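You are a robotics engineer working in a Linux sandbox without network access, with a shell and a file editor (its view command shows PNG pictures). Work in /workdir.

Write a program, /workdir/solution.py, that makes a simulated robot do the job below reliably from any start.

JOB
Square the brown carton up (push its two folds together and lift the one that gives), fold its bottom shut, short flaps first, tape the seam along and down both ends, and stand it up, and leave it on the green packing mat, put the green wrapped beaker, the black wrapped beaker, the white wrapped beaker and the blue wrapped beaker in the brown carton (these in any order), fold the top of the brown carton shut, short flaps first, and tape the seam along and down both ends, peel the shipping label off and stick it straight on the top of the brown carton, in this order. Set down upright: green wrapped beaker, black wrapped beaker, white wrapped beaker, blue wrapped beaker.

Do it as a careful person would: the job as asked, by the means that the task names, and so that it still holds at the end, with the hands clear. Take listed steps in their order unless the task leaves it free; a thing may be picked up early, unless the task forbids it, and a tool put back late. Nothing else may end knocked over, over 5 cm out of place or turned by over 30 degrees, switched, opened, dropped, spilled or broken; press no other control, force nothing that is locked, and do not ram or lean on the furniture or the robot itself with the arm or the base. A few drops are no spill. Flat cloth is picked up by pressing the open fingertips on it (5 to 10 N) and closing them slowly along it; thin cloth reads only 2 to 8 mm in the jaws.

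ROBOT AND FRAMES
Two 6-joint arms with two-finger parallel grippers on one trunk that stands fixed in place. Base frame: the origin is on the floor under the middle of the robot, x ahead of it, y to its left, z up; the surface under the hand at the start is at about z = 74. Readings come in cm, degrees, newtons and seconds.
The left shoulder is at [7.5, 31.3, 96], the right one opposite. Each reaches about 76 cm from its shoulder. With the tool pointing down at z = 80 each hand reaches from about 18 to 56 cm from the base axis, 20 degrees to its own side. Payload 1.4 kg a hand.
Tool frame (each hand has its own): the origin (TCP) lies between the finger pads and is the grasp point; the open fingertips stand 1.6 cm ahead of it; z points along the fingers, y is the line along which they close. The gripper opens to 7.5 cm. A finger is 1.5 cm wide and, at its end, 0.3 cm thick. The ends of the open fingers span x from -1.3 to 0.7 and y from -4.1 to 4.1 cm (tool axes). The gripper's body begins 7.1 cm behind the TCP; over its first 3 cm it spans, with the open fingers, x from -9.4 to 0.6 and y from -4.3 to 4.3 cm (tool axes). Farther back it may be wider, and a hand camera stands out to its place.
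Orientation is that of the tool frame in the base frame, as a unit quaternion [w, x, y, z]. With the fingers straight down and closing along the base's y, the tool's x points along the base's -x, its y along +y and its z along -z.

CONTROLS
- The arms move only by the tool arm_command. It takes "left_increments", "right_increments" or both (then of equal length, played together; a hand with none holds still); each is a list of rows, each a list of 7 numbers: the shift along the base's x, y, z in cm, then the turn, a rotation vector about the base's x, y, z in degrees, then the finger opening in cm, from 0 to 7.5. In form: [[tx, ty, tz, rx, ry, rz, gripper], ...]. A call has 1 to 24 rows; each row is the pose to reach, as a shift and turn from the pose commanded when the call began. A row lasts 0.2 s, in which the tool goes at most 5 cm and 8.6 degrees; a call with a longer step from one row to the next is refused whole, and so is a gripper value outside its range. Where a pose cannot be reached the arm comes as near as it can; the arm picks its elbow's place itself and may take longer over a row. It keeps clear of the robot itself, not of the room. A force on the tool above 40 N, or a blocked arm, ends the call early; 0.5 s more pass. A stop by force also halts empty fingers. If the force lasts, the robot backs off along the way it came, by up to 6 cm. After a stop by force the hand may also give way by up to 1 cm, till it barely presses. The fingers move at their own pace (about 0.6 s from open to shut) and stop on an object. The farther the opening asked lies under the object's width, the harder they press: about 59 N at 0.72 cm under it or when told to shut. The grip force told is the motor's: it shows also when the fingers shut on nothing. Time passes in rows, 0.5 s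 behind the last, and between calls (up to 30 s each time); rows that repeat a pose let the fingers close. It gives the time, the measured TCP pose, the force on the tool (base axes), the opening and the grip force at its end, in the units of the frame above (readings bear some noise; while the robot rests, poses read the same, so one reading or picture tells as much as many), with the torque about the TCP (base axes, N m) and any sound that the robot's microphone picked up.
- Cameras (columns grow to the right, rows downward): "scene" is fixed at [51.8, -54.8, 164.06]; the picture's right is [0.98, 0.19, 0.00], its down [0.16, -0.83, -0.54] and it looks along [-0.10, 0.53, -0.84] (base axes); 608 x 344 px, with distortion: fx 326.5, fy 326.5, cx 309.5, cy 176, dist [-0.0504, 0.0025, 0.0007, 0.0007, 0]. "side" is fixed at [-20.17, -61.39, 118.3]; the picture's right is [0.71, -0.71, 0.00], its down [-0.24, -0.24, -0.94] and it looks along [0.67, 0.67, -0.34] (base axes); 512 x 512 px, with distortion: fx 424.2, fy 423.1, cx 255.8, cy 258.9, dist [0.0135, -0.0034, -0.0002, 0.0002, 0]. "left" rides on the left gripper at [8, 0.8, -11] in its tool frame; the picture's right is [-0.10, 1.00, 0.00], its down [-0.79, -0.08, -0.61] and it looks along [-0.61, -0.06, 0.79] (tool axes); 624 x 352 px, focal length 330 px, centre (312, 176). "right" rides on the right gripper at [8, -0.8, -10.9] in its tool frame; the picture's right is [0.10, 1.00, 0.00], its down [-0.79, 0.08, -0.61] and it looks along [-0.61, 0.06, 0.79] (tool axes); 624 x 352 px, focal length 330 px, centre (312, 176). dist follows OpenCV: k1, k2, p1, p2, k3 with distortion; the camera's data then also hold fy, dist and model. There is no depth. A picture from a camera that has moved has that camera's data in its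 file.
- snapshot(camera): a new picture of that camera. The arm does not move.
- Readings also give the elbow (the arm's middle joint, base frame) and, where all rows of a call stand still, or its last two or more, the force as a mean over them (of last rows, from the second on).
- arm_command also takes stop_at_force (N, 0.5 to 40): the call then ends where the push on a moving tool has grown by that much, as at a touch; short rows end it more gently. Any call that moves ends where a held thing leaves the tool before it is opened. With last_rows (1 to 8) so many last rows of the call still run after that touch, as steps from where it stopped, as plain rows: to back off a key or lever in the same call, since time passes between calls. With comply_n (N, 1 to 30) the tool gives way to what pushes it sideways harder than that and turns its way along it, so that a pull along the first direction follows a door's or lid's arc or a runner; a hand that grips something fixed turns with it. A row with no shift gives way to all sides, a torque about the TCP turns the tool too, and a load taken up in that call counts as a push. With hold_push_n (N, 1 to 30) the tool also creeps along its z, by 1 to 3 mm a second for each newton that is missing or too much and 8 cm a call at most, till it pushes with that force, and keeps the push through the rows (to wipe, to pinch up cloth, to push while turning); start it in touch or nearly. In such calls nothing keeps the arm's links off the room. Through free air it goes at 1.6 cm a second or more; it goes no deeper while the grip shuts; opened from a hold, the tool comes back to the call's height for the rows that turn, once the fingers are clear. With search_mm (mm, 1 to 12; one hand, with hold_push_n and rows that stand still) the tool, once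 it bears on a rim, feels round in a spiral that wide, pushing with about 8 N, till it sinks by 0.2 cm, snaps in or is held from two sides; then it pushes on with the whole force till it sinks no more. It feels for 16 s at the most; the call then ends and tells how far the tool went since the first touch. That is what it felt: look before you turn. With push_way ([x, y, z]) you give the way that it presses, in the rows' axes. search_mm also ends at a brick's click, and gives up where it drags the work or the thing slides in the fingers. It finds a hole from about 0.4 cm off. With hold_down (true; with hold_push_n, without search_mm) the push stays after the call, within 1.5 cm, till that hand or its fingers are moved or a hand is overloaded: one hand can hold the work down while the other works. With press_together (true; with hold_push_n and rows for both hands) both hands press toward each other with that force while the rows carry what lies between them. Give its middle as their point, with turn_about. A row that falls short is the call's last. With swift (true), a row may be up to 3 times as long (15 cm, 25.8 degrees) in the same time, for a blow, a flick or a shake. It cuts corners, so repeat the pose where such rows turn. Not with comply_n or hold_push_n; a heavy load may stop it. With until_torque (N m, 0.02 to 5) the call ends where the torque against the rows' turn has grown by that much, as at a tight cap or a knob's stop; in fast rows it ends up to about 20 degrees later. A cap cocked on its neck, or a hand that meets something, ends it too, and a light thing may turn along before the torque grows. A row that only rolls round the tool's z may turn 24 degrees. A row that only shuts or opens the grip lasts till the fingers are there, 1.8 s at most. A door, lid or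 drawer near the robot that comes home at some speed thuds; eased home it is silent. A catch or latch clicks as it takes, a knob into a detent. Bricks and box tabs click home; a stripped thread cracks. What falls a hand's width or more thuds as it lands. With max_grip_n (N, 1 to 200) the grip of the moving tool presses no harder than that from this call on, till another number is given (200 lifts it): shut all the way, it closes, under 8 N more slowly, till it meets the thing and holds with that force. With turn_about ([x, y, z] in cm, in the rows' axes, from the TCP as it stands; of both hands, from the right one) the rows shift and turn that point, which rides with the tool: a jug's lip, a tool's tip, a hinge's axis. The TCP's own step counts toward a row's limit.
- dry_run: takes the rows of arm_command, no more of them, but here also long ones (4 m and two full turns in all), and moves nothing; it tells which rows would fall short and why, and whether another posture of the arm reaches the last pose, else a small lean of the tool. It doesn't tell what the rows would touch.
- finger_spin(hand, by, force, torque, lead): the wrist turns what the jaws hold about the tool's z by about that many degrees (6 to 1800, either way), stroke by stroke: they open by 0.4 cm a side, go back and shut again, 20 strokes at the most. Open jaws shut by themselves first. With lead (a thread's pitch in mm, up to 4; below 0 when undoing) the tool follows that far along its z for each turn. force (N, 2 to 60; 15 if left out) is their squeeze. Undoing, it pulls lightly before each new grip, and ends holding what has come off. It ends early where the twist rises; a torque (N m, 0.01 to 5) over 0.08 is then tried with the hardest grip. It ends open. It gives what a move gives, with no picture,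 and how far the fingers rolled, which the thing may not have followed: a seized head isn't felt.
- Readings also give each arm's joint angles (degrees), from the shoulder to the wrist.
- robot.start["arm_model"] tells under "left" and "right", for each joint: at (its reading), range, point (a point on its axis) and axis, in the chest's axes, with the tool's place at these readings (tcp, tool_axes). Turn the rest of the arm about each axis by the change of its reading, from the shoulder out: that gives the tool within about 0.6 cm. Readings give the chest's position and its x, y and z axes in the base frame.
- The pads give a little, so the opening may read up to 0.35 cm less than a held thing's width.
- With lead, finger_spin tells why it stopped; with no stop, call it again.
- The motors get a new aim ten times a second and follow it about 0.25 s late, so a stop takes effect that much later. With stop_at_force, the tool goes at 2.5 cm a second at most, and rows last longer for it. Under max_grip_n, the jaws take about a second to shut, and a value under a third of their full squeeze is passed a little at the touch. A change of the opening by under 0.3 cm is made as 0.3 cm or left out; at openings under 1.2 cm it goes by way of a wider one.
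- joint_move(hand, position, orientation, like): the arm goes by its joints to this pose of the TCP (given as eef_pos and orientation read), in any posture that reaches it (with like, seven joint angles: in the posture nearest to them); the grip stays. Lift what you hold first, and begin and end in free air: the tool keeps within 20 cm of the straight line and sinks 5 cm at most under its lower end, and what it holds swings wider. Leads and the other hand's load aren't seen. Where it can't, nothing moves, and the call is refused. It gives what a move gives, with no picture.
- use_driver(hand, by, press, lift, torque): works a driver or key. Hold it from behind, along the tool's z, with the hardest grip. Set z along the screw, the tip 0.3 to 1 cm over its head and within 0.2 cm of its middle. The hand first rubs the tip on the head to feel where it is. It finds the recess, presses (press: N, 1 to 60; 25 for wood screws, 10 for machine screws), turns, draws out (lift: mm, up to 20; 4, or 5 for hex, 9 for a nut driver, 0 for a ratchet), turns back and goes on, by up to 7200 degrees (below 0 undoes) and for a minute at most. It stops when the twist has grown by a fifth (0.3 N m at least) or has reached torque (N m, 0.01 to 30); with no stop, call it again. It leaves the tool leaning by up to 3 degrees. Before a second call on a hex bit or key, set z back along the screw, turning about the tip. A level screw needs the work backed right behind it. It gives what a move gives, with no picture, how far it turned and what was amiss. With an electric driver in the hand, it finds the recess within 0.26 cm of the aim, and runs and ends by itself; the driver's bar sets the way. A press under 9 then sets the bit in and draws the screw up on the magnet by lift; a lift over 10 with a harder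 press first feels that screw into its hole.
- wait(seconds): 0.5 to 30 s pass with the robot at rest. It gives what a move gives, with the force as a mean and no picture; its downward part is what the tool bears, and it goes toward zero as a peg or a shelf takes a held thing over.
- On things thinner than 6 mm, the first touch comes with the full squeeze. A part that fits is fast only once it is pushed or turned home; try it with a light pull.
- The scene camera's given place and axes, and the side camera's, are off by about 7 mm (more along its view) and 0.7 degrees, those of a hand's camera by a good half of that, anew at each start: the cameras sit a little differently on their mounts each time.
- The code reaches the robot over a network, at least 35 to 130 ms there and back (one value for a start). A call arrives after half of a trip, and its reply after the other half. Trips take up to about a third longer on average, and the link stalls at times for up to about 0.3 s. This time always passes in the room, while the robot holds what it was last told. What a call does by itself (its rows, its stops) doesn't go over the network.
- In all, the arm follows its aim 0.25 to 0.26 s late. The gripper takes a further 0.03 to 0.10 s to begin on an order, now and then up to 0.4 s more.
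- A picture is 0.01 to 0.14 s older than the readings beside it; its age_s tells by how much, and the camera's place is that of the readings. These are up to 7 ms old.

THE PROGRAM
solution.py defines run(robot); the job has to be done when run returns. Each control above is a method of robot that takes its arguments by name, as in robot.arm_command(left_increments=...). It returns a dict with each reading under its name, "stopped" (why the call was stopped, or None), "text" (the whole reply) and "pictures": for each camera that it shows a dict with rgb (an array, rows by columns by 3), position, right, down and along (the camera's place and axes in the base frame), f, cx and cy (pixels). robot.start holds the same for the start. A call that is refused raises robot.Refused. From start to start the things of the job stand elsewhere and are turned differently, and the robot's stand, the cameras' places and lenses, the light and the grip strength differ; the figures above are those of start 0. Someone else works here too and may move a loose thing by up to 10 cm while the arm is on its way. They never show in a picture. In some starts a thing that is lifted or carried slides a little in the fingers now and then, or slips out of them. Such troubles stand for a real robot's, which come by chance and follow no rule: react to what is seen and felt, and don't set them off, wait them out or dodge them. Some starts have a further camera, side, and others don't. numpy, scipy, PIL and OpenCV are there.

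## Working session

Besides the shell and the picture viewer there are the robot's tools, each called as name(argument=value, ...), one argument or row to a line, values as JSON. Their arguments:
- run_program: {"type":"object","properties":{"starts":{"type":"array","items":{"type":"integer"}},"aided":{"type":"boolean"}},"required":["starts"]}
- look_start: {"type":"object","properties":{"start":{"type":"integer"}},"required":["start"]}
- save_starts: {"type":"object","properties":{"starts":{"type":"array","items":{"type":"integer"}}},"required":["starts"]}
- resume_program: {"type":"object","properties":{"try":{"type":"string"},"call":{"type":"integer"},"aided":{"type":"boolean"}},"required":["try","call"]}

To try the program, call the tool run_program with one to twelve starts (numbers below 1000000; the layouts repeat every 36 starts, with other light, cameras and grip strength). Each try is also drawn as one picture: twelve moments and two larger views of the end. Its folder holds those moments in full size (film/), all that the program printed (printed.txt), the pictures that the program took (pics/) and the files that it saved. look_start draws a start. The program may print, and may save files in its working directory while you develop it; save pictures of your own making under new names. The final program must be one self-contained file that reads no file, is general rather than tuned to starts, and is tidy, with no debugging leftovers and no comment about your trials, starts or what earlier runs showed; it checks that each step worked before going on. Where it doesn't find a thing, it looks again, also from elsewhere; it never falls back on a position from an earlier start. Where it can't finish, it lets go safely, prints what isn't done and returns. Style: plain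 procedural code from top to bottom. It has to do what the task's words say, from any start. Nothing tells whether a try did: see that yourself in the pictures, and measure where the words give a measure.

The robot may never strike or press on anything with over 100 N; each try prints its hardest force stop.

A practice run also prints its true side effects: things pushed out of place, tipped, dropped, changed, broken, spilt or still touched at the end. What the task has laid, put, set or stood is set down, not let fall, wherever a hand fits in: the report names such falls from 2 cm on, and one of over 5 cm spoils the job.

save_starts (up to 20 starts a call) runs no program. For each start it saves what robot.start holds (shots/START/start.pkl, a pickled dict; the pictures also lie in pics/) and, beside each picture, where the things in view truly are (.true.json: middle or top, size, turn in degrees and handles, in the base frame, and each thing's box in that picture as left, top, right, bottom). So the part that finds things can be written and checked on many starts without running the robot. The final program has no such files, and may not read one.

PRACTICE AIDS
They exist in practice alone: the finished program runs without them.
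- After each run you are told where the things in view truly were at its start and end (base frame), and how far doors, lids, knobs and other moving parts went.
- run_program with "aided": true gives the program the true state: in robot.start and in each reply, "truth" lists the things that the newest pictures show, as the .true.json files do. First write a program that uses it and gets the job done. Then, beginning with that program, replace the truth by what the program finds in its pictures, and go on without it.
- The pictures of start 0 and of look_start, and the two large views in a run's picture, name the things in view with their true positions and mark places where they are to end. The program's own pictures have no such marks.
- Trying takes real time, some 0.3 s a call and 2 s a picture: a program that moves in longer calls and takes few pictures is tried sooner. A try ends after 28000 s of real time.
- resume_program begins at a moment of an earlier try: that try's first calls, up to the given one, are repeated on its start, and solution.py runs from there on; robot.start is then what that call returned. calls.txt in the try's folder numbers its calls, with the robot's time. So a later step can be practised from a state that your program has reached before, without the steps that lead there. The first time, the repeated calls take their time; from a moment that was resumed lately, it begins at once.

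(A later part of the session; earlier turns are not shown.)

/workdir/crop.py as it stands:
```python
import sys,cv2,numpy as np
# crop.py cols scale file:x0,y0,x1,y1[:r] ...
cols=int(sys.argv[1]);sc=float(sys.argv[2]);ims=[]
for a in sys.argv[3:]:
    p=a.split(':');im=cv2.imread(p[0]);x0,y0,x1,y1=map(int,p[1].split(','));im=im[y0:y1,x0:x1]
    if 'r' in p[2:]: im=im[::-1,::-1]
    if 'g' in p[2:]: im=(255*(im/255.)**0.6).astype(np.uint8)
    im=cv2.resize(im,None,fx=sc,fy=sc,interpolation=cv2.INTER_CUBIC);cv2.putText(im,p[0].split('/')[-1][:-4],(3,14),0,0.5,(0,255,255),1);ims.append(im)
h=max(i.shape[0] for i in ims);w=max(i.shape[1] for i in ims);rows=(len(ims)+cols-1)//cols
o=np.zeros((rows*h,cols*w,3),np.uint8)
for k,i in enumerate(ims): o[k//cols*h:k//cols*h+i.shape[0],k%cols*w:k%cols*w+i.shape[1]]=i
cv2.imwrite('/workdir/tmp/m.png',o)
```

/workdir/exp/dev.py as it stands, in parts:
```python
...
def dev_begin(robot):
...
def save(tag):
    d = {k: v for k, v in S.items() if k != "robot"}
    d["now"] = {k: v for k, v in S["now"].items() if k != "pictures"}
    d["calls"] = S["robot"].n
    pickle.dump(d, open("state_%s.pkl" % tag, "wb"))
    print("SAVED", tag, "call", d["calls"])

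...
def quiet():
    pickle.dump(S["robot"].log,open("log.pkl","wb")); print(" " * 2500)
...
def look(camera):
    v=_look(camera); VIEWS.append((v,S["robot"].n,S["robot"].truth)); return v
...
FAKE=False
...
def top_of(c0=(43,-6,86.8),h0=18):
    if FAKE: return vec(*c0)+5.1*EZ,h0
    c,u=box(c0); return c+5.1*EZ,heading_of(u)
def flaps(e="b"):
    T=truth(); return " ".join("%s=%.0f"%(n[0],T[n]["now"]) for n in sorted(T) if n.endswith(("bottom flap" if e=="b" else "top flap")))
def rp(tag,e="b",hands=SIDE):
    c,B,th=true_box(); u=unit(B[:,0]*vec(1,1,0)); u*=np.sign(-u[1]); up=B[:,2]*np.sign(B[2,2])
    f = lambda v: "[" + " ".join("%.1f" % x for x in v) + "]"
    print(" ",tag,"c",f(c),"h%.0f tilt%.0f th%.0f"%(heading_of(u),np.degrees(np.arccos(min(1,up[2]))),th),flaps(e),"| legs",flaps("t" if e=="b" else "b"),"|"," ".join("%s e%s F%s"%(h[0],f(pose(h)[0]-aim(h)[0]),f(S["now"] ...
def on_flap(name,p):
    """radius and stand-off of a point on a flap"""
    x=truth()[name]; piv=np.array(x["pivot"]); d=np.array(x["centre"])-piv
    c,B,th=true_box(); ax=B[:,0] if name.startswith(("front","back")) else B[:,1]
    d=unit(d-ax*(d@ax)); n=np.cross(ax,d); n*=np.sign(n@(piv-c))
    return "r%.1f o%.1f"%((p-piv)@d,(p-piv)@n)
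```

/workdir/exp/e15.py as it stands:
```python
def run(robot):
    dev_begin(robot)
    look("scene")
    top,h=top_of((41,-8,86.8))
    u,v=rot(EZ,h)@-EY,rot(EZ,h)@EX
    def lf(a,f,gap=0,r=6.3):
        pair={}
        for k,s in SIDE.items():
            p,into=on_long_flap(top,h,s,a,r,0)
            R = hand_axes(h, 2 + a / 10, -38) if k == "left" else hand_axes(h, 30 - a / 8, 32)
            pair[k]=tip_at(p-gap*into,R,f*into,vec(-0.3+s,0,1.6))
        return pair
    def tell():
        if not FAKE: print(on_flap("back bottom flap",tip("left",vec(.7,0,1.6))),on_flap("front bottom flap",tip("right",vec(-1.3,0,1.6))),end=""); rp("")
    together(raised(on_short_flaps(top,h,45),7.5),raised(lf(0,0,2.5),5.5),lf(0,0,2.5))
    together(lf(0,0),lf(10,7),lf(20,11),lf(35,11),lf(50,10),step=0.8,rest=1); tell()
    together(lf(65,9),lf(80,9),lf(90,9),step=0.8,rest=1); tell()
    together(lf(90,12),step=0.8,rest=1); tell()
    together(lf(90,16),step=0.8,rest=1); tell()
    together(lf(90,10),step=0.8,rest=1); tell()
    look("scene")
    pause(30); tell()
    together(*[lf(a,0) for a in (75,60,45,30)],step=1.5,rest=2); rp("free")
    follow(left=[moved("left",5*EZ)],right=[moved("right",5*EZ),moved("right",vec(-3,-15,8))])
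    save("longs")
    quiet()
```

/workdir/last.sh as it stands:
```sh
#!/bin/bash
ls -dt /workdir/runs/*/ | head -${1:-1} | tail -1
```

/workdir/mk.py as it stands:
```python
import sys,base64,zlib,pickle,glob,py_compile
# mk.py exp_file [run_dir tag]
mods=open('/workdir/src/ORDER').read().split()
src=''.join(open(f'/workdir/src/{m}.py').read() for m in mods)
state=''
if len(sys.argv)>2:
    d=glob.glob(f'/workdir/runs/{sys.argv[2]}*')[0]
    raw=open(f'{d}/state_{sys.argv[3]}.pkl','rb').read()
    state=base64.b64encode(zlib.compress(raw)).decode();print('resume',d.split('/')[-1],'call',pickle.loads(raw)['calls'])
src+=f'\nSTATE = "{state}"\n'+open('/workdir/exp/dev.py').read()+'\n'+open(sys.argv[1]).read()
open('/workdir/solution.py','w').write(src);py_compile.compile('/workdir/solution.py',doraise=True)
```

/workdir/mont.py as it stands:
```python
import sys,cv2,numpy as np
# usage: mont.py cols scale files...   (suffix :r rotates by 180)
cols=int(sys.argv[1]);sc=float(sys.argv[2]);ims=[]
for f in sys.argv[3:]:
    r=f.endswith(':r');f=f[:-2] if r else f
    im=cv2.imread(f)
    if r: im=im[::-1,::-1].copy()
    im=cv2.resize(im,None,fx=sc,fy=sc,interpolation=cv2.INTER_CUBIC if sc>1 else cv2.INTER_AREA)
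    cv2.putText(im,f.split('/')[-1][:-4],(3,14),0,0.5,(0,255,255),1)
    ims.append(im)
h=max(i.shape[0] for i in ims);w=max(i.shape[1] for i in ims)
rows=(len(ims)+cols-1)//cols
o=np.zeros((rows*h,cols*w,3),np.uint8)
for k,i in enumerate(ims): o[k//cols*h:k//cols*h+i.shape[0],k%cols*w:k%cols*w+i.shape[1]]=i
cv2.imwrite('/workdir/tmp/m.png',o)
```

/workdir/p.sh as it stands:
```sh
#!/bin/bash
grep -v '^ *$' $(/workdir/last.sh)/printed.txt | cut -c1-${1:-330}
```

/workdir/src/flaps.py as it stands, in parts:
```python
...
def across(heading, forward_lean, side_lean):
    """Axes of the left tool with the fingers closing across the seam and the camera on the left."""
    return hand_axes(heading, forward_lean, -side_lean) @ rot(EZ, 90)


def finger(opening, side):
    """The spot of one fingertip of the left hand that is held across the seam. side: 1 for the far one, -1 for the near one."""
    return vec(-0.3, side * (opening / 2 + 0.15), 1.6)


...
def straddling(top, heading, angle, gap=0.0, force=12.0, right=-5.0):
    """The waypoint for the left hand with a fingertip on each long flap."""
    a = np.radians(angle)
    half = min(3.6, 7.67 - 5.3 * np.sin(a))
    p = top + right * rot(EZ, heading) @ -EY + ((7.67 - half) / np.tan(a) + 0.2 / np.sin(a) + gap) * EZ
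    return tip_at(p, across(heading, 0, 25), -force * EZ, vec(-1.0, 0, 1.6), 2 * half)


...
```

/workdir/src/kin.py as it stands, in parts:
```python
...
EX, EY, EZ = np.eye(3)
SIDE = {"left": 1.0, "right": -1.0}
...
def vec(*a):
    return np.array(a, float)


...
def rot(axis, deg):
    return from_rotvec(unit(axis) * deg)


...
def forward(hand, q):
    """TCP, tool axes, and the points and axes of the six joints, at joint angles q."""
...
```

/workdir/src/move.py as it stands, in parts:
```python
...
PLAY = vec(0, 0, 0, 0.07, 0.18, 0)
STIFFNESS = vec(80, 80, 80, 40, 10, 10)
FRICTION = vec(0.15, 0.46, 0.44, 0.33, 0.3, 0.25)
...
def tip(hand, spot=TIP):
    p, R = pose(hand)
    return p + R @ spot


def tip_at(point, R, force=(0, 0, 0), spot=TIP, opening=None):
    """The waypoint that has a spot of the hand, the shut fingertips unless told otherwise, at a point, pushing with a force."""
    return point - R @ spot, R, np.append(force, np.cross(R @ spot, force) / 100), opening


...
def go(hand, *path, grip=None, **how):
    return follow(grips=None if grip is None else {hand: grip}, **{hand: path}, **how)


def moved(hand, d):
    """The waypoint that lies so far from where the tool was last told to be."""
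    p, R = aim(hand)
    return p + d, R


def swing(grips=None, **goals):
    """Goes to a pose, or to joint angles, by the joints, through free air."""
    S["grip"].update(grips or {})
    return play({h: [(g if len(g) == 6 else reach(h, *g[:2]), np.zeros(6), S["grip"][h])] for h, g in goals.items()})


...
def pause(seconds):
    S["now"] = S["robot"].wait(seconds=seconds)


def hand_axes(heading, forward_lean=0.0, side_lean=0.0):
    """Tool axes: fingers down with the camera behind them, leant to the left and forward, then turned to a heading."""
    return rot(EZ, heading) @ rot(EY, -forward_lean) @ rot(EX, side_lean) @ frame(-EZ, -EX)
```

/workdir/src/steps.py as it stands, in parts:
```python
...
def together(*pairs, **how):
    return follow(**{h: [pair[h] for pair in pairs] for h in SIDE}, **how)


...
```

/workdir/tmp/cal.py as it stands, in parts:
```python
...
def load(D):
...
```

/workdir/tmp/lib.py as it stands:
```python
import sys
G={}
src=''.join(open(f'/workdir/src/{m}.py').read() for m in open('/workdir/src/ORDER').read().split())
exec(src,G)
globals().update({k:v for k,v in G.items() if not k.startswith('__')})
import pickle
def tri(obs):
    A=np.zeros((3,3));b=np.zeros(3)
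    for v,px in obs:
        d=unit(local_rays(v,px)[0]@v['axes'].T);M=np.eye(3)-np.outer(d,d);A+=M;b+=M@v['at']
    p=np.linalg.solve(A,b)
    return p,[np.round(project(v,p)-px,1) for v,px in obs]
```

resume_program(
  try="040_start1",
  call=96,
  aided=true,
)

```text
start 1: the program ran to its end; ended at 377 s after 11 calls; force stops 0; side effects: none; picture: runs/043_start1/film.png
truly, at the start (base frame, cm): brown carton middle [45.6, -1.2, 74.4], turned -87.0 degrees; green packing mat top [42.5, -5.0, 74.2], turned -90.0 degrees; green wrapped beaker middle [39.5, 22.9, 77.6], turned 113.0 degrees; brown carton inside top [41.1, -1.4, 82.0], turned -87.0 degrees; black wrapped beaker middle [30.7, 34.4, 77.6], turned -84.0 degrees; white wrapped beaker middle [49.7, 40.9, 77.6], turned -169.0 degrees; blue wrapped beaker middle [38.9, 33.4, 77.6], turned 131.0 degrees; shipping label middle [60.2, 26.6, 81.5], turned -99.0 degrees; brown carton left bottom flap middle [37.0, 2.0, 75.0], turned to 0.0 degrees (shut 90.0, open 0.0); brown carton front bottom flap middle [36.7, -1.6, 74.4], turned to 0.0 degrees (shut 90.0, open 0.0); brown carton left wall middle [45.4, 2.3, 75.0], turned to 2.0 degrees (shut 90.0, open 0.0); brown carton back bottom flap middle [37.4, -16.5, 75.3], turned to 0.0 degrees (shut 90.0, open 0.0); brown carton back wall middle [46.3, -16.1, 75.3], turned to 178.0 degrees (shut 90.0, open 0.0); brown carton left top flap middle [53.9, 2.7, 75.0], turned to 0.0 degrees (shut 90.0, open 0.0); brown carton front top flap middle [54.5, -0.8, 74.4], turned to 0.0 degrees (shut 90.0, open 0.0); brown carton right wall middle [46.5, -19.7, 74.6], turned to 2.0 degrees (shut 90.0, open 0.0)
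truly, at the end (base frame, cm): brown carton middle [34.3, -9.9, 86.8], turned -69.0 degrees; green wrapped beaker middle [39.5, 22.9, 77.6], turned 113.0 degrees; black wrapped beaker middle [30.7, 34.4, 77.6], turned -84.0 degrees; white wrapped beaker middle [49.7, 40.9, 77.6], turned -169.0 degrees; blue wrapped beaker middle [38.9, 33.4, 77.6], turned 131.0 degrees; shipping label middle [60.2, 26.6, 81.5], turned -99.0 degrees; brown carton back bottom flap middle [46.3, -6.0, 94.4], turned to 48.6 degrees (shut 90.0, open 0.0); brown carton front bottom flap middle [35.6, -9.4, 95.5], turned to 20.5 degrees (shut 90.0, open 0.0); brown carton left bottom flap middle [38.9, -0.6, 91.6], turned to 88.0 degrees (shut 90.0, open 0.0); brown carton right bottom flap middle [44.4, -14.3, 91.6], turned to 88.7 degrees (shut 90.0, open 0.0); brown carton back wall middle [48.9, -5.0, 86.8], turned to 92.5 degrees (shut 90.0, open 0.0); brown carton left wall middle [37.7, 3.0, 86.8], turned to 87.5 degrees (shut 90.0, open 0.0); brown carton right wall middle [45.6, -17.9, 86.8], turned to 87.5 degrees (shut 90.0, open 0.0); brown carton back top flap middle [48.3, -5.2, 77.9], turned to 8.6 degrees (shut 90.0, open 0.0); brown carton left top flap middle [37.6, 3.0, 78.3], turned to 0.1 degrees (shut 90.0, open 0.0); brown carton right top flap middle [45.6, -17.9, 78.3], turned to -0.1 degrees (shut 90.0, open 0.0)
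truly, parts that move: brown carton left bottom flap turns from 90 (shut) to 0 (open) degrees: 0 at the start, 0 to 90 on the way, 88 at the end; brown carton front bottom flap turns from 90 (shut) to 0 (open) degrees: 0 at the start, -1.4 to 38.5 on the way, 20.5 at the end; brown carton left wall turns from 90 (shut) to 0 (open) degrees: 2 at the start, 2 to 88.1 on the way, 87.5 at the end; brown carton back bottom flap turns from 90 (shut) to 0 (open) degrees: 0 at the start, -1.4 to 90.3 on the way, 48.6 at the end; brown carton back wall turns from 90 (shut) to 0 (open) degrees: 178 at the start, 91.9 to 178 on the way, 92.5 at the end; brown carton left top flap turns from 90 (shut) to 0 (open) degrees: 0 at the start, 0 to 0.1 on the way, 0.1 at the end; brown carton front top flap turns from 90 (shut) to 0 (open) degrees: 0 at the start, -2.9 to 0.6 on the way, -0.5 at the end; brown carton right wall turns from 90 (shut) to 0 (open) degrees: 2 at the start, 2 to 88.1 on the way, 87.5 at the end
```

```bash
cd /workdir && ./p.sh; cat > tmp/kp.py <<'E'
exec(open('/workdir/tmp/lib.py').read())
import pickle,sys
for f in sys.argv[1:]:
  L=pickle.load(open(f,'rb'))
  for h in SIDE:
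    D=[];T=[]
    for e in L:
        sent,drag,q,w=e[h]; p,R,P,A=forward(h,q)
        tau=-((np.cross(p-P,w[:3])/100+w[3:])*A).sum(1)
        D.append(np.radians(sent-q));T.append(tau)
        if len(sys.argv)==2: print(h[0],(sent-q).round(1),tau.round(2))
    D=np.array(D);T=np.array(T)
    print(h,'kp',np.array([np.polyfit(D[:,j],T[:,j],1) for j in range(6)]).T)
E
python3 tmp/kp.py $(./last.sh)/log.pkl
```

```text
r5.7 o0.2 r3.5 o-0.8   c [41.4 -7.8 86.8] h22 tilt0 th88 b=58 f=30 l=88 r=89 | legs b=8 f=-3 | l e[0.2 -1.2 -1.1] F[4.8 0.6 4.4] r e[-2.1 -1.3 -1.4] F[-6.3 -3.4 4.9]
r7.1 o0.0 r1.6 o-0.7   c [42.9 -7.0 86.6] h21 tilt2 th87 b=90 f=38 l=90 r=90 | legs b=19 f=-2 l=0 | l e[0.9 -0.2 -0.4] F[1.9 -0.2 7.5] r e[-2.8 -1.0 0.7] F[-6.7 -4.6 16.6]
r7.2 o-0.2 r1.5 o-0.7   c [42.9 -7.0 86.6] h21 tilt2 th87 b=90 f=38 l=90 r=90 | legs b=19 f=-2 l=0 | l e[0.8 -0.2 -0.7] F[-2.3 1.5 11.5] r e[-2.8 -1.1 0.6] F[-5.7 -5.7 21.4]
r7.2 o-0.3 r1.4 o-0.8   c [42.9 -7.0 86.6] h21 tilt2 th87 b=90 f=38 l=90 r=90 | legs b=19 f=-2 l=0 | l e[0.8 -0.2 -0.8] F[-2.1 2.4 15.2] r e[-2.9 -1.1 0.6] F[-6.5 -5.7 25.7]
r7.2 o-0.0 r1.5 o-0.7   c [42.9 -7.0 86.6] h21 tilt2 th87 b=90 f=38 l=90 r=90 | legs b=19 f=-2 l=0 | l e[0.9 -0.2 -0.5] F[0.3 0.5 5.1] r e[-2.8 -1.1 0.7] F[-6.4 -5.7 14.0]
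r7.1 o-0.0 r1.5 o-0.7   c [43.0 -7.0 86.6] h21 tilt1 th87 b=90 f=38 l=90 r=90 | legs b=19 f=-2 l=0 | l e[0.9 -0.2 -0.5] F[-0.6 1.5 5.5] r e[-2.8 -1.0 0.6] F[-6.6 -5.3 13.6]
  free c [41.7 -7.4 86.8] h21 tilt1 th88 b=49 f=21 l=88 r=89 | legs b=9 f=-0 r=-0 | l e[0.0 0.1 0.2] F[-2.0 1.6 -0.3] r e[-0.1 0.1 -0.1] F[0.8 -0.9 1.0]
SAVED longs call 107
l [-0.3 -2.5  3.  -1.9 -0.5 -0.3] [ 0.58  0.21  0.8   0.86 -0.2  -0.13]
l [ 1.5  0.4  2.9  5.3 -1.4 -0.6] [ 2.04  2.25  2.49  1.28 -0.4  -0.11]
l [ 0.3  2.3  1.9  5.3  3.1 -1.3] [ 0.62  3.76  3.25  1.32  0.24 -0.27]
l [ 0.2  4.   2.4  6.7  4.2 -1.9] [-0.29  5.7   3.68  1.11  0.86 -0.3 ]
l [ 0.1  5.3  3.5  7.5  5.6 -2.4] [ 0.14  7.46  4.9   1.47  0.98 -0.44]
l [ 0.1  2.5  1.3  5.4  2.6 -1.1] [ 0.29  2.62  2.    0.77  0.27 -0.15]
l [ 0.1  2.3  1.8  4.8  2.4 -1. ] [ 0.29  2.74  1.76  0.52  0.33 -0.1 ]
l [-0.   0.9 -0.7  0.5 -0.4 -0.3] [-0.07 -0.06 -0.59 -0.52  0.1   0.06]
l [-0.   0.5  0.4 -0.3 -0.3 -0.2] [-0.14 -0.87 -1.03 -0.62 -0.09  0.12]
left kp [[63.04 59.13 63.34  9.15 10.15 11.76]
 [ 0.15  0.84 -0.1   0.1  -0.07  0.06]]
r [-0.3  0.6  0.4 -0.   0.4 -0.2] [ 0.16 -0.04 -0.    0.02 -0.09  0.01]
r [-0.2  2.2 -1.4 -6.5  3.  -0.8] [-0.11  1.58 -0.55 -1.49  0.31 -0.07]
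r [ 0.   4.4  1.3 -7.5  4.1 -0.6] [ 0.09  5.64  2.08 -1.68  0.95 -0.06]
r [ 0.   5.2  2.6 -7.4  5.8 -0.9] [ 0.63  7.24  3.35 -1.62  1.19 -0.11]
r [ 0.1  6.3  3.1 -7.   8.2 -1.3] [ 0.44  8.66  4.15 -1.83  1.62 -0.17]
r [ 0.2  3.9  1.1 -7.4  4.7 -0.3] [ 0.51  4.7   1.39 -1.7   0.71 -0.03]
r [ 0.1  3.8  1.2 -7.4  4.7 -0.4] [ 0.39  4.64  1.35 -1.64  0.75 -0.04]
r [ 0.2 -0.7  0.1 -0.1  0.4 -0.1] [ 0.41  0.31  0.4   0.13 -0.09  0.03]
r [-0.1 -0.3 -0.1  0.3 -0.7 -0.3] [-0.13 -0.11 -0.47 -0.28 -0.05 -0.03]
right kp [[63.87 74.1  66.48 12.6  11.78  8.28]
 [ 0.26 -0.01  0.23 -0.07 -0.11  0.03]]
```

```bash
cd /workdir && sed -i 's/STIFFNESS = vec(80, 80, 80, 40, 10, 10)/STIFFNESS = vec(80, 80, 80, 10, 10, 10)/' src/move.py && python3 - <<'E'
s=open('exp/e15.py').read()
a=s.index("    together(lf(0,0),lf(10,7)");b=s.index('    look("scene")\n    pause')
s=s[:a]+'''    together(lf(0,0),lf(10,5.5),lf(20,7),lf(35,7),lf(50,6),step=0.8,rest=1); tell()
    together(lf(65,6),lf(80,6),lf(90,6),step=0.8,rest=1); tell()
    together(lf(90,9),step=0.8,rest=1); tell()
'''+s[b:]
s=s.replace("    quiet()",'''    top,h=top_of((41,-8,86.8))
    sd=lambda *a,**k: straddling(top,h,*a,**k)
    go("left",sd(50,4,0)); rp("above")
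    go("left",sd(50,0,0),sd(60,0,4),sd(75,0,8),sd(90,0,13),step=0.7,rest=2); look("scene"); look("left"); rp("held")
    save("held")
    quiet()''')
open('exp/e15.py','w').write(s)
E
python3 mk.py exp/e15.py 040 shorts && python3 fake.py | tail -8
```

```text
resume 040_start1 call 96
   LOW ROOM call 1 left 1 [26. 50. 27. 68. 62. 54.]
fake ok
```

resume_program(
  try="040_start1",
  call=96,
  aided=true,
)

```text
start 1: the program ran to its end; ended at 381 s after 13 calls; force stops 0; side effects: carton front bottom is still touched; picture: runs/044_start1/film.png
truly, at the start (base frame, cm): brown carton middle [45.6, -1.2, 74.4], turned -87.0 degrees; green packing mat top [42.5, -5.0, 74.2], turned -90.0 degrees; green wrapped beaker middle [39.5, 22.9, 77.6], turned 113.0 degrees; brown carton inside top [41.1, -1.4, 82.0], turned -87.0 degrees; black wrapped beaker middle [30.7, 34.4, 77.6], turned -84.0 degrees; white wrapped beaker middle [49.7, 40.9, 77.6], turned -169.0 degrees; blue wrapped beaker middle [38.9, 33.4, 77.6], turned 131.0 degrees; shipping label middle [60.2, 26.6, 81.5], turned -99.0 degrees; brown carton left bottom flap middle [37.0, 2.0, 75.0], turned to 0.0 degrees (shut 90.0, open 0.0); brown carton front bottom flap middle [36.7, -1.6, 74.4], turned to 0.0 degrees (shut 90.0, open 0.0); brown carton left wall middle [45.4, 2.3, 75.0], turned to 2.0 degrees (shut 90.0, open 0.0); brown carton back bottom flap middle [37.4, -16.5, 75.3], turned to 0.0 degrees (shut 90.0, open 0.0); brown carton back wall middle [46.3, -16.1, 75.3], turned to 178.0 degrees (shut 90.0, open 0.0); brown carton left top flap middle [53.9, 2.7, 75.0], turned to 0.0 degrees (shut 90.0, open 0.0); brown carton front top flap middle [54.5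, -0.8, 74.4], turned to 0.0 degrees (shut 90.0, open 0.0); brown carton right wall middle [46.5, -19.7, 74.6], turned to 2.0 degrees (shut 90.0, open 0.0)
truly, at the end (base frame, cm): brown carton middle [32.8, -10.7, 86.8], turned -69.0 degrees; green wrapped beaker middle [39.5, 22.9, 77.6], turned 113.0 degrees; brown carton inside top [39.9, -7.9, 91.3], turned -69.0 degrees; black wrapped beaker middle [30.7, 34.4, 77.6], turned -84.0 degrees; white wrapped beaker middle [49.7, 40.9, 77.6], turned -169.0 degrees; blue wrapped beaker middle [38.9, 33.4, 77.6], turned 131.0 degrees; shipping label middle [60.2, 26.6, 81.5], turned -99.0 degrees; brown carton left bottom flap middle [37.2, -1.4, 91.5], turned to 90.0 degrees (shut 90.0, open 0.0); brown carton front bottom flap middle [36.3, -9.3, 91.9], turned to 90.3 degrees (shut 90.0, open 0.0); brown carton left wall middle [35.9, 2.2, 86.8], turned to 87.4 degrees (shut 90.0, open 0.0); brown carton back bottom flap middle [46.6, -6.0, 95.7], turned to 10.8 degrees (shut 90.0, open 0.0); brown carton back wall middle [47.3, -5.7, 86.8], turned to 92.6 degrees (shut 90.0, open 0.0); brown carton right bottom flap middle [42.9, -15.0, 91.5], turned to 90.1 degrees (shut 90.0, open 0.0); brown carton left top flap middle [35.9, 2.2, 78.3], turned to -0.0 degrees (shut 90.0, open 0.0); brown carton front top flap middle [32.8, -10.7, 78.0], turned to 1.1 degrees (shut 90.0, open 0.0); brown carton back top flap middle [47.1, -5.8, 78.0], turned to 2.5 degrees (shut 90.0, open 0.0)
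truly, parts that move: brown carton left bottom flap turns from 90 (shut) to 0 (open) degrees: 0 at the start, 0 to 90 on the way, 90 at the end; brown carton front bottom flap turns from 90 (shut) to 0 (open) degrees: 0 at the start, -1.4 to 90.3 on the way, 90.3 at the end; brown carton left wall turns from 90 (shut) to 0 (open) degrees: 2 at the start, 2 to 88 on the way, 87.4 at the end; brown carton back bottom flap turns from 90 (shut) to 0 (open) degrees: 0 at the start, -1.4 to 26.6 on the way, 10.8 at the end; brown carton back wall turns from 90 (shut) to 0 (open) degrees: 178 at the start, 92 to 178 on the way, 92.6 at the end; brown carton left top flap turns from 90 (shut) to 0 (open) degrees: 0 at the start, 0 to 0 on the way, -0 at the end; brown carton front top flap turns from 90 (shut) to 0 (open) degrees: 0 at the start, 0 to 12.5 on the way, 1.1 at the end; brown carton right wall turns from 90 (shut) to 0 (open) degrees: 2 at the start, 2 to 88 on the way, 87.4 at the end
```

```bash
cd /workdir && ./p.sh; python3 tmp/kp.py $(./last.sh)/log.pkl runs/043_start1/log.pkl
```

```text
r4.5 o-0.0 r7.1 o-0.3   c [40.5 -8.1 86.8] h21 tilt0 th88 b=27 f=53 l=89 r=88 | legs b=-2 f=4 | l e[1.3 0.5 -0.2] F[6.3 2.0 4.5] r e[-0.0 -0.1 -0.2] F[-4.5 -2.3 3.0]
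r0.9 o-0.0 r7.1 o0.5   c [39.7 -8.4 86.8] h21 tilt0 th88 b=22 f=90 l=90 r=90 | legs b=-4 f=10 | l e[3.4 1.5 0.6] F[7.4 0.8 5.6] r e[-1.1 -0.3 0.3] F[-2.7 -1.4 9.1]
r0.2 o-0.2 r7.1 o0.4   c [39.4 -8.5 86.8] h21 tilt0 th88 b=22 f=90 l=90 r=90 | legs b=-6 f=12 | l e[3.0 1.7 -0.1] F[5.2 0.7 7.5] r e[-1.4 -0.5 0.2] F[-0.9 -3.4 14.5]
r-0.2 o-0.3 r7.1 o0.4   c [39.3 -8.5 86.7] h21 tilt0 th88 b=22 f=90 l=90 r=90 | legs b=-7 f=12 | l e[2.9 1.8 -0.4] F[5.7 1.8 8.8] r e[-1.6 -0.5 0.2] F[-1.6 -2.8 13.9]
  free c [39.5 -8.5 86.9] h22 tilt0 th87 b=11 f=53 l=89 r=88 | legs b=-1 f=3 | l e[0.2 0.1 0.3] F[-0.5 1.2 0.5] r e[-0.1 0.2 0.1] F[0.5 0.3 -0.2]
SAVED longs call 105
  above c [39.5 -8.5 86.8] h22 tilt0 th87 b=11 f=53 l=89 r=88 | legs f=2 l=-0 | l e[0.0 -0.0 -0.2] F[2.1 -1.3 1.3] r e[-0.3 0.0 -0.0] F[-0.4 -0.1 0.0]
  held c [40.0 -8.2 86.8] h22 tilt0 th87 b=11 f=90 l=90 r=90 | legs b=2 f=1 l=-0 | l e[-0.6 0.3 0.5] F[0.9 0.4 20.0] r e[-0.3 0.0 -0.0] F[-0.6 0.4 -0.5]
SAVED held call 109
left kp [[64.42 57.39 80.92  7.85 11.93 17.81]
 [ 0.34  1.01 -0.54  0.36  0.03  0.08]]
right kp [[94.68 75.37 52.03 12.88 10.33 12.77]
 [ 0.37 -0.39  0.68 -0.16  0.03  0.08]]
left kp [[63.04 59.13 63.34  9.15 10.15 11.76]
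 [ 0.15  0.84 -0.1   0.1  -0.07  0.06]]
right kp [[63.87 74.1  66.48 12.6  11.78  8.28]
 [ 0.26 -0.01  0.23 -0.07 -0.11  0.03]]
```

```bash
cd /workdir && python3 - <<'E'
s=open('src/flaps.py').read()
s=s[:s.index("def finger(")]
s+='''def on_flap(top, heading, long, hand, angle, radius):
    """A point on the outside of the flap that a hand folds, and the way into it.

    The left hand has the left short flap and the near long one, the right hand the other two."""
    out, a = rot(EZ, heading) @ (-EX if long else EY) * SIDE[hand], np.radians(angle)
    hinge = top + 7.67 * out if long else top + 11.17 * out - 0.4 * EZ
    normal = out * np.cos(a) + EZ * np.sin(a)
    return hinge + radius * (EZ * np.cos(a) - out * np.sin(a)) + 0.2 * normal, -normal


def pushing(top, heading, long, hand, angle, radius=6.0, force=0.0, gap=0.0):
    """The waypoint with a hand's shut fingertips on its flap. The right hand hooks the far flap by its edge until that leans over."""
    p, into = on_flap(top, heading, long, hand, angle, radius)
    if not long:
        return tip_at(p - gap * into, hand_axes(heading, 18, -SIDE[hand] * (35 - angle / 8)), force * into)
    if hand == "left":
        return tip_at(p - gap * into, hand_axes(heading, 25 - angle / 6, -40), force * into, vec(-0.6, 0, 1.6))
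    p = p - (gap + (7.5 - radius) * np.tan(np.radians(max(0, 28 - angle)))) * into
    return tip_at(p, hand_axes(heading, 24, 30), force * on_flap(top, heading, long, hand, max(angle, 28), radius)[1], vec(0.5, 0, 1.6))


def raised(pair, by):
    return {h: (w[0] + by * EZ, w[1]) for h, w in pair.items()}


def fold_pair(top, heading, long, ends):
    """Folds two opposite flaps. Each is first broken over by itself, with the other hand bracing the carton low on the other flap."""
    full = (38.0 if long else 25.0) / 6

    def both(left, right, gap=0.0):
        return {"left": pushing(top, heading, long, "left", *left, gap=gap), "right": pushing(top, heading, long, "right", *right, gap=gap)}

    def breaking(brace):
        for a in (0, 10, 20, 35, 52):
            force = full * min(1, a / 14)
            yield (a, 6.0, force), (brace + force, 2.5, force * np.cos(np.radians(a)) / np.cos(np.radians(brace + force)))

    swing(**raised(both((0, 6), (0, 6), 2.5), 5.5), grips={"left": 0, "right": 0})
    together(both((0, 2.5), (0, 6), 2.5))
    together(*[both(brace, push) for push, brace in breaking(0)], step=0.8, rest=1)
    yield "first"
    together(both((0, 2.5), (28, 6)), both((0, 6), (26, 2.5), 0.5), *[both(push, brace) for push, brace in breaking(27)], step=0.8, rest=1)
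    yield "second"
    together(both((28, 6), (27, 2.5)), both((26, 6), (26, 6), 0.3),
             *[both((min(a, ends[0]), 5.7, full), (min(a, ends[1]), 5.7, full)) for a in range(45, max(ends) + 15, 15)], step=0.8, rest=2)
    yield "both"
    pause(30)
    together(*[both((min(a, ends[0]), 5.7), (min(a, ends[1]), 5.7)) for a in range(max(ends), 25, -15)], raised(both((30, 5.7), (30, 5.7)), 5.5), step=1.5)
    yield "free"


def straddling(top, heading, angle, gap=0.0, force=12.0, right=-5.0):
    """The waypoint for the left hand with a fingertip on each long flap."""
    a = np.radians(angle)
    half = min(3.6, 7.67 - 5.3 * np.sin(a))
    p = top + right * rot(EZ, heading) @ -EY + ((7.67 - half) / np.tan(a) + 0.2 / np.sin(a) + gap) * EZ
    return tip_at(p, across(heading, 0, 25), -force * EZ, vec(-1.0, 0, 1.6), 2 * half)
'''
open('src/flaps.py','w').write(s)
s=open('exp/dev.py').read().replace("def on_flap(","def flap_at(")
open('exp/dev.py','w').write(s)
E
cat > exp/e16.py <<'E'
def run(robot):
    dev_begin(robot)
    look("scene")
    for long,names,ends in ((False,("left","right"),(135,135)),(True,("front","back"),(90,90))):
        top,h=top_of((41,-8,86.8))
        for tag in fold_pair(top,h,long,ends):
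            if not FAKE: print(*[flap_at(n+" bottom flap",tip(k,vec(0,0,1.6))) for n,k in zip(names,SIDE)],end=""); rp(tag)
        look("scene"); save("longs" if long else "shorts")
    go("right",moved("right",vec(-3,-15,4)))
    top,h=top_of((41,-8,86.8))
    sd=lambda *a,**k: straddling(top,h,*a,**k)
    go("left",sd(50,4,0)); rp("above")
    go("left",sd(50,0,0),sd(60,0,4),sd(75,0,8),sd(90,0,13),step=0.7,rest=2); look("scene"); look("left"); rp("held")
    save("held")
    quiet()
E
python3 mk.py exp/e16.py 034 yawed && python3 fake.py | tail -8
```

```text
resume 034_start1 call 84
   LOW ROOM call 8 right 1 [18. 49. 27. 74. 61.  5.]
   LOW ROOM call 9 right 1 [19. 53. 27. 76. 61.  2.]
fake ok
```

resume_program(
  try="034_start1",
  call=84,
  aided=true,
)

```text
start 1: the program ran to its end; ended at 296 s after 23 calls; force stops 0; side effects: carton left bottom is still touched; carton front bottom is still touched; picture: runs/045_start1/film.png
truly, at the start (base frame, cm): brown carton middle [45.6, -1.2, 74.4], turned -87.0 degrees; green packing mat top [42.5, -5.0, 74.2], turned -90.0 degrees; green wrapped beaker middle [39.5, 22.9, 77.6], turned 113.0 degrees; brown carton inside top [41.1, -1.4, 82.0], turned -87.0 degrees; black wrapped beaker middle [30.7, 34.4, 77.6], turned -84.0 degrees; white wrapped beaker middle [49.7, 40.9, 77.6], turned -169.0 degrees; blue wrapped beaker middle [38.9, 33.4, 77.6], turned 131.0 degrees; shipping label middle [60.2, 26.6, 81.5], turned -99.0 degrees; brown carton left bottom flap middle [37.0, 2.0, 75.0], turned to 0.0 degrees (shut 90.0, open 0.0); brown carton front bottom flap middle [36.7, -1.6, 74.4], turned to 0.0 degrees (shut 90.0, open 0.0); brown carton left wall middle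 [45.4, 2.3, 75.0], turned to 2.0 degrees (shut 90.0, open 0.0); brown carton back bottom flap middle [37.4, -16.5, 75.3], turned to 0.0 degrees (shut 90.0, open 0.0); brown carton back wall middle [46.3, -16.1, 75.3], turned to 178.0 degrees (shut 90.0, open 0.0); brown carton left top flap middle [53.9, 2.7, 75.0], turned to 0.0 degrees (shut 90.0, open 0.0); brown carton front top flap middle [54.5, -0.8, 74.4], turned to 0.0 degrees (shut 90.0, open 0.0); brown carton right wall middle [46.5, -19.7, 74.6], turned to 2.0 degrees (shut 90.0, open 0.0)
truly, at the end (base frame, cm): brown carton middle [41.0, -6.6, 86.9], turned -96.0 degrees; green wrapped beaker middle [39.5, 22.9, 77.6], turned 113.0 degrees; brown carton inside top [48.6, -7.4, 91.4], turned -96.0 degrees; black wrapped beaker middle [30.7, 34.4, 77.6], turned -84.0 degrees; white wrapped beaker middle [49.7, 40.9, 77.6], turned -169.0 degrees; blue wrapped beaker middle [38.9, 33.4, 77.6], turned 131.0 degrees; shipping label middle [60.2, 26.6, 81.5], turned -99.0 degrees; brown carton left bottom flap middle [49.4, -0.1, 91.5], turned to 91.0 degrees (shut 90.0, open 0.0); brown carton front bottom flap middle [42.0, -6.7, 95.7], turned to 14.8 degrees (shut 90.0, open 0.0); brown carton left wall middle [49.8, 3.6, 86.8], turned to 89.4 degrees (shut 90.0, open 0.0); brown carton back bottom flap middle [54.7, -8.1, 95.4], turned to 25.1 degrees (shut 90.0, open 0.0); brown carton right bottom flap middle [47.9, -14.8, 92.0], turned to 84.5 degrees (shut 90.0, open 0.0); brown carton back wall middle [56.3, -8.3, 86.9], turned to 90.6 degrees (shut 90.0, open 0.0); brown carton left top flap middle [49.8, 3.6, 78.3], turned to -0.0 degrees (shut 90.0, open 0.0); brown carton front top flap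 middle [40.9, -6.7, 78.0], turned to -1.4 degrees (shut 90.0, open 0.0); brown carton right wall middle [47.5, -18.6, 87.0], turned to 89.4 degrees (shut 90.0, open 0.0)
truly, parts that move: brown carton left bottom flap turns from 90 (shut) to 0 (open) degrees: 0 at the start, 0 to 145.5 on the way, 91 at the end; brown carton front bottom flap turns from 90 (shut) to 0 (open) degrees: 0 at the start, -1.7 to 34.5 on the way, 14.8 at the end; brown carton left wall turns from 90 (shut) to 0 (open) degrees: 2 at the start, 2 to 91 on the way, 89.4 at the end; brown carton back bottom flap turns from 90 (shut) to 0 (open) degrees: 0 at the start, -1.7 to 30.6 on the way, 25.1 at the end; brown carton back wall turns from 90 (shut) to 0 (open) degrees: 178 at the start, 89 to 178 on the way, 90.6 at the end; brown carton left top flap turns from 90 (shut) to 0 (open) degrees: 0 at the start, 0 to 0 on the way, -0 at the end; brown carton front top flap turns from 90 (shut) to 0 (open) degrees: 0 at the start, -1.4 to 3.2 on the way, -1.4 at the end; brown carton right wall turns from 90 (shut) to 0 (open) degrees: 2 at the start, 2 to 91 on the way, 89.4 at the end
```

```bash
cd /workdir && ./p.sh
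```

```text
r2.6 o0.2 r5.9 o-0.0  first c [41.3 -7.6 86.8] h20 tilt0 th85 b=-2 f=0 l=4 r=49 | legs f=1 l=-0 r=-0 | l e[-0.0 -0.1 -0.0] F[-1.5 2.0 1.5] r e[0.2 -0.2 -0.1] F[2.1 -2.0 3.8]
r6.0 o0.3 r2.7 o0.1  second c [41.3 -7.5 86.8] h19 tilt0 th86 b=-2 f=-2 l=52 r=34 | legs f=1 l=-0 r=-0 | l e[-0.2 0.1 0.0] F[-1.8 4.2 3.0] r e[-0.2 0.3 -0.1] F[1.4 -1.7 0.1]
r5.4 o-0.4 r5.7 o0.1  both c [41.5 -7.5 86.8] h19 tilt0 th87 b=-2 f=-1 l=146 r=138 | legs f=1 l=-0 r=-0 | l e[-0.1 0.8 -0.4] F[1.7 -3.6 5.8] r e[0.1 -0.4 -0.5] F[-0.1 2.4 2.6]
r3.1 o10.4 r3.8 o9.9  free c [41.5 -7.5 86.8] h19 tilt0 th87 b=-2 f=-1 l=88 r=85 | legs f=1 l=-0 r=-0 | l e[0.1 -0.0 -0.2] F[-0.2 -0.4 -2.1] r e[0.0 0.1 -0.4] F[1.2 0.5 -0.4]
SAVED shorts call 94
r3.4 o1.0 r8.1 o-5.4  first c [44.7 -7.3 87.0] h1 tilt2 th91 b=31 f=-0 l=88 r=85 | legs f=2 r=-0 | l e[2.0 0.4 1.0] F[-1.4 -0.3 1.7] r e[-1.4 -0.2 0.3] F[-0.4 1.2 5.1]
r3.3 o0.5 r5.1 o-7.4  second c [46.7 -7.3 86.8] h1 tilt1 th91 b=30 f=13 l=88 r=84 | legs b=12 f=1 l=-0 | l e[1.3 1.2 -0.3] F[-3.8 0.7 5.6] r e[-2.5 -0.5 -1.5] F[0.1 0.0 -0.3]
r2.2 o0.2 r2.9 o-6.7  both c [45.6 -7.2 86.8] h1 tilt0 th90 b=25 f=34 l=88 r=85 | legs b=5 f=3 | l e[-0.2 0.0 1.8] F[-3.8 3.4 13.6] r e[2.0 -0.6 -0.6] F[5.8 0.5 2.9]
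r9.1 o5.1 r12.7 o-2.5  free c [46.4 -7.7 86.8] h-4 tilt0 th90 b=25 f=18 l=88 r=85 | legs b=2 f=0 l=-0 | l e[0.2 0.0 -0.1] F[0.1 0.4 -1.2] r e[-0.1 -0.1 -0.3] F[2.9 -0.1 1.3]
SAVED longs call 102
  above c [47.1 -7.6 87.1] h-4 tilt2 th90 b=25 f=23 l=88 r=85 | legs f=0 l=-0 | l e[0.7 -1.1 1.1] F[-3.8 1.6 -1.0] r e[-0.4 -0.1 -0.9] F[-0.9 -0.6 -0.5]
  held c [48.7 -7.5 86.9] h-6 tilt0 th89 b=25 f=15 l=91 r=84 | legs b=2 f=-1 l=-0 | l e[-2.1 1.1 0.0] F[0.3 -1.3 18.4] r e[-0.4 -0.1 -0.9] F[0.4 -0.6 -0.4]
SAVED held call 107
```

```bash
cd /workdir && ls runs/045_start1/film/ && python3 mont.py 3 0.75 $(ls runs/045_start1/film/*.png | sed -n 5,10p)
```

```text
00_186s.png
01_186s.png
02_186s.png
03_197s.png
04_234s.png
05_237s.png
06_237s.png
07_253s.png
08_284s.png
09_287s.png
10_296s.png
11_296s.png
```

View /workdir/tmp/m.png

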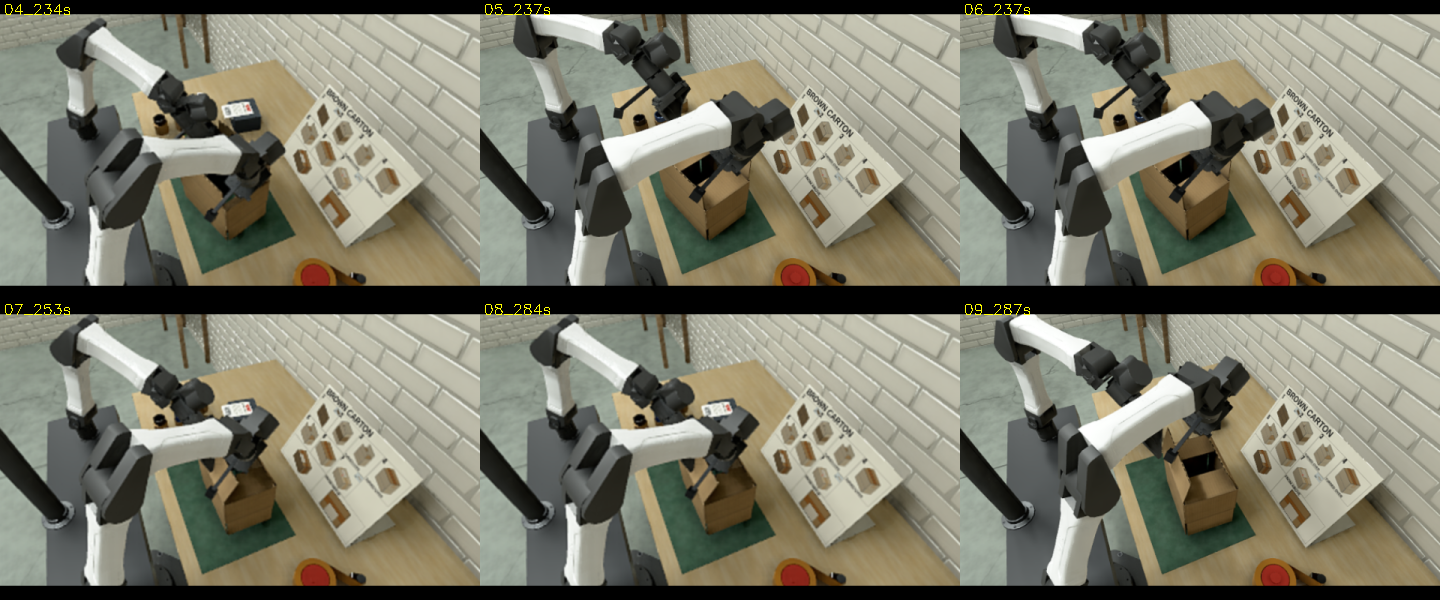

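```bash
cd /workdir; cat > exp/e17.py <<'E'
def run(robot):
    dev_begin(robot)
    look("scene")
    top,heading=top_of((41,-8,86.8)); long=True; full=38/6
    def tell(tag):
        if not FAKE: print(*[flap_at(n+" bottom flap",tip(k,vec(0,0,1.6))) for n,k in zip(("front","back"),SIDE)],end=""); rp(tag)
    def both(left, right, gap=0.0):
        return {"left": pushing(top, heading, long, "left", *left, gap=gap), "right": pushing(top, heading, long, "right", *right, gap=gap)}
    def breaking(brace):
        for a in (0, 10, 20, 35, 52):
            force = full * min(1, a / 14)
            yield (a, 6.0, force), (brace + force, 2.5, force * np.cos(np.radians(a)) / np.cos(np.radians(brace + force)))
    swing(**raised(both((0, 6), (0, 6), 2.5), 5.5), grips={"left": 0, "right": 0}); tell("up")
    together(both((0, 2.5), (0, 6), 2.5)); tell("down"); look("scene")
    for push, brace in breaking(0):
        together(both(brace, push), step=0.8, rest=1); tell("%d"%push[0])
        if push[0] in (10,35): look("scene")
    quiet()
E
python3 mk.py exp/e17.py 045 shorts && python3 fake.py | tail -8
```

```text
resume 045_start1 call 94
   LOW ROOM call 1 right 1 [18. 49. 27. 74. 61.  5.]
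   LOW ROOM call 2 right 1 [19. 53. 27. 76. 61.  2.]
fake ok
```

resume_program(
  try="045_start1",
  call=94,
  aided=true,
)

```text
start 1: the program ran to its end; ended at 248 s after 11 calls; force stops 0; side effects: carton front bottom is still touched; picture: runs/046_start1/film.png
truly, at the start (base frame, cm): brown carton middle [45.6, -1.2, 74.4], turned -87.0 degrees; green packing mat top [42.5, -5.0, 74.2], turned -90.0 degrees; green wrapped beaker middle [39.5, 22.9, 77.6], turned 113.0 degrees; brown carton inside top [41.1, -1.4, 82.0], turned -87.0 degrees; black wrapped beaker middle [30.7, 34.4, 77.6], turned -84.0 degrees; white wrapped beaker middle [49.7, 40.9, 77.6], turned -169.0 degrees; blue wrapped beaker middle [38.9, 33.4, 77.6], turned 131.0 degrees; shipping label middle [60.2, 26.6, 81.5], turned -99.0 degrees; brown carton left bottom flap middle [37.0, 2.0, 75.0], turned to 0.0 degrees (shut 90.0, open 0.0); brown carton front bottom flap middle [36.7, -1.6, 74.4], turned to 0.0 degrees (shut 90.0, open 0.0); brown carton left wall middle [45.4, 2.3, 75.0], turned to 2.0 degrees (shut 90.0, open 0.0); brown carton back bottom flap middle [37.4, -16.5, 75.3], turned to 0.0 degrees (shut 90.0, open 0.0); brown carton back wall middle [46.3, -16.1, 75.3], turned to 178.0 degrees (shut 90.0, open 0.0); brown carton left top flap middle [53.9, 2.7, 75.0], turned to 0.0 degrees (shut 90.0, open 0.0); brown carton front top flap middle [54.5, -0.8, 74.4], turned to 0.0 degrees (shut 90.0, open 0.0); brown carton right wall middle [46.5, -19.7, 74.6], turned to 2.0 degrees (shut 90.0, open 0.0)
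truly, at the end (base frame, cm): brown carton middle [35.5, -9.3, 87.4], turned -76.0 degrees; green wrapped beaker middle [39.5, 22.9, 77.6], turned 113.0 degrees; black wrapped beaker middle [30.7, 34.4, 77.6], turned -84.0 degrees; white wrapped beaker middle [49.7, 40.9, 77.6], turned -169.0 degrees; blue wrapped beaker middle [38.9, 33.4, 77.6], turned 131.0 degrees; shipping label middle [60.2, 26.6, 81.5], turned -99.0 degrees; brown carton front bottom flap middle [36.7, -9.0, 96.1], turned to 13.6 degrees (shut 90.0, open 0.0); brown carton right bottom flap middle [44.9, -14.4, 92.1], turned to 84.7 degrees (shut 90.0, open 0.0); brown carton back bottom flap middle [48.8, -5.6, 95.2], turned to 30.3 degrees (shut 90.0, open 0.0); brown carton left bottom flap middle [41.4, 0.0, 91.9], turned to 88.1 degrees (shut 90.0, open 0.0); brown carton back wall middle [50.3, -5.2, 86.8], turned to 88.7 degrees (shut 90.0, open 0.0); brown carton right wall middle [45.7, -18.1, 87.1], turned to 91.3 degrees (shut 90.0, open 0.0); brown carton left wall middle [40.2, 3.6, 87.1], turned to 91.3 degrees (shut 90.0, open 0.0); brown carton front top flap middle [35.2, -9.4, 78.5], turned to -0.1 degrees (shut 90.0, open 0.0); brown carton back top flap middle [49.5, -5.4, 77.9], turned to 6.9 degrees (shut 90.0, open 0.0); brown carton right top flap middle [45.3, -18.2, 78.6], turned to -0.0 degrees (shut 90.0, open 0.0)
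truly, parts that move: brown carton left bottom flap turns from 90 (shut) to 0 (open) degrees: 0 at the start, 0 to 145.5 on the way, 88.1 at the end; brown carton front bottom flap turns from 90 (shut) to 0 (open) degrees: 0 at the start, -1.7 to 20.9 on the way, 13.6 at the end; brown carton left wall turns from 90 (shut) to 0 (open) degrees: 2 at the start, 2 to 91.3 on the way, 91.3 at the end; brown carton back bottom flap turns from 90 (shut) to 0 (open) degrees: 0 at the start, -1.7 to 66.5 on the way, 30.3 at the end; brown carton back wall turns from 90 (shut) to 0 (open) degrees: 178 at the start, 88.7 to 178 on the way, 88.7 at the end; brown carton left top flap turns from 90 (shut) to 0 (open) degrees: 0 at the start, 0 to 0 on the way, -0 at the end; brown carton front top flap turns from 90 (shut) to 0 (open) degrees: 0 at the start, -0.1 to 1.5 on the way, -0.1 at the end; brown carton right wall turns from 90 (shut) to 0 (open) degrees: 2 at the start, 2 to 91.3 on the way, 91.3 at the end
```

```bash
cd /workdir && ./p.sh; python3 crop.py 3 2 $(for f in $(ls $(./last.sh)/pics/*scene.png | tail -3); do echo $f:220,60,440,260; done)
```

```text
r11.1 o3.0 r10.8 o3.4  up c [41.5 -7.5 86.8] h19 tilt0 th87 b=-2 f=-1 l=88 r=85 | legs f=1 l=-0 | l e[0.0 -0.2 -0.2] F[0.4 -0.3 -0.4] r e[-0.3 0.4 -1.0] F[3.5 0.4 0.8]
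r2.7 o3.5 r7.4 o3.9  down c [41.5 -7.6 86.8] h19 tilt0 th88 b=-1 f=2 l=88 r=85 | legs f=1 l=-0 | l e[0.0 -0.5 0.5] F[-0.5 -0.6 1.3] r e[0.1 0.4 1.0] F[0.7 0.0 0.1]
r2.6 o2.7 r7.3 o2.8  0 c [42.1 -7.5 86.8] h17 tilt0 th91 b=5 f=8 l=88 r=85 | legs b=3 f=1 | l e[-0.7 -0.9 0.6] F[-3.5 0.1 2.0] r e[1.0 0.6 1.3] F[0.5 1.0 0.8]
r2.7 o1.4 r6.4 o4.6  10 c [42.2 -7.5 86.8] h16 tilt0 th90 b=32 f=15 l=88 r=85 | legs b=2 f=1 | l e[0.6 -0.4 0.6] F[-4.6 -0.7 0.8] r e[0.8 0.3 1.6] F[2.5 1.0 1.1]
r3.2 o0.3 r5.4 o4.3  20 c [41.9 -7.4 86.8] h14 tilt0 th90 b=66 f=21 l=88 r=88 | legs b=3 f=0 | l e[1.6 0.2 0.7] F[-3.2 -0.4 2.3] r e[-1.5 -0.4 0.1] F[-0.5 -0.8 3.0]
r3.1 o0.4 r6.1 o-7.3  35 c [43.2 -7.1 87.2] h14 tilt3 th90 b=30 f=14 l=88 r=85 | legs b=7 f=-0 | l e[2.9 0.2 1.5] F[-2.5 -0.5 2.4] r e[-3.9 -1.2 -3.3] F[-0.7 -0.5 -1.1]
r3.2 o0.8 r5.3 o-7.5  52 c [42.9 -7.2 87.1] h14 tilt2 th91 b=30 f=14 l=88 r=85 | legs b=7 f=-0 r=-0 | l e[2.2 -0.1 1.5] F[-1.0 -1.6 4.1] r e[-2.9 -1.2 -2.8] F[2.2 1.0 0.9]
```

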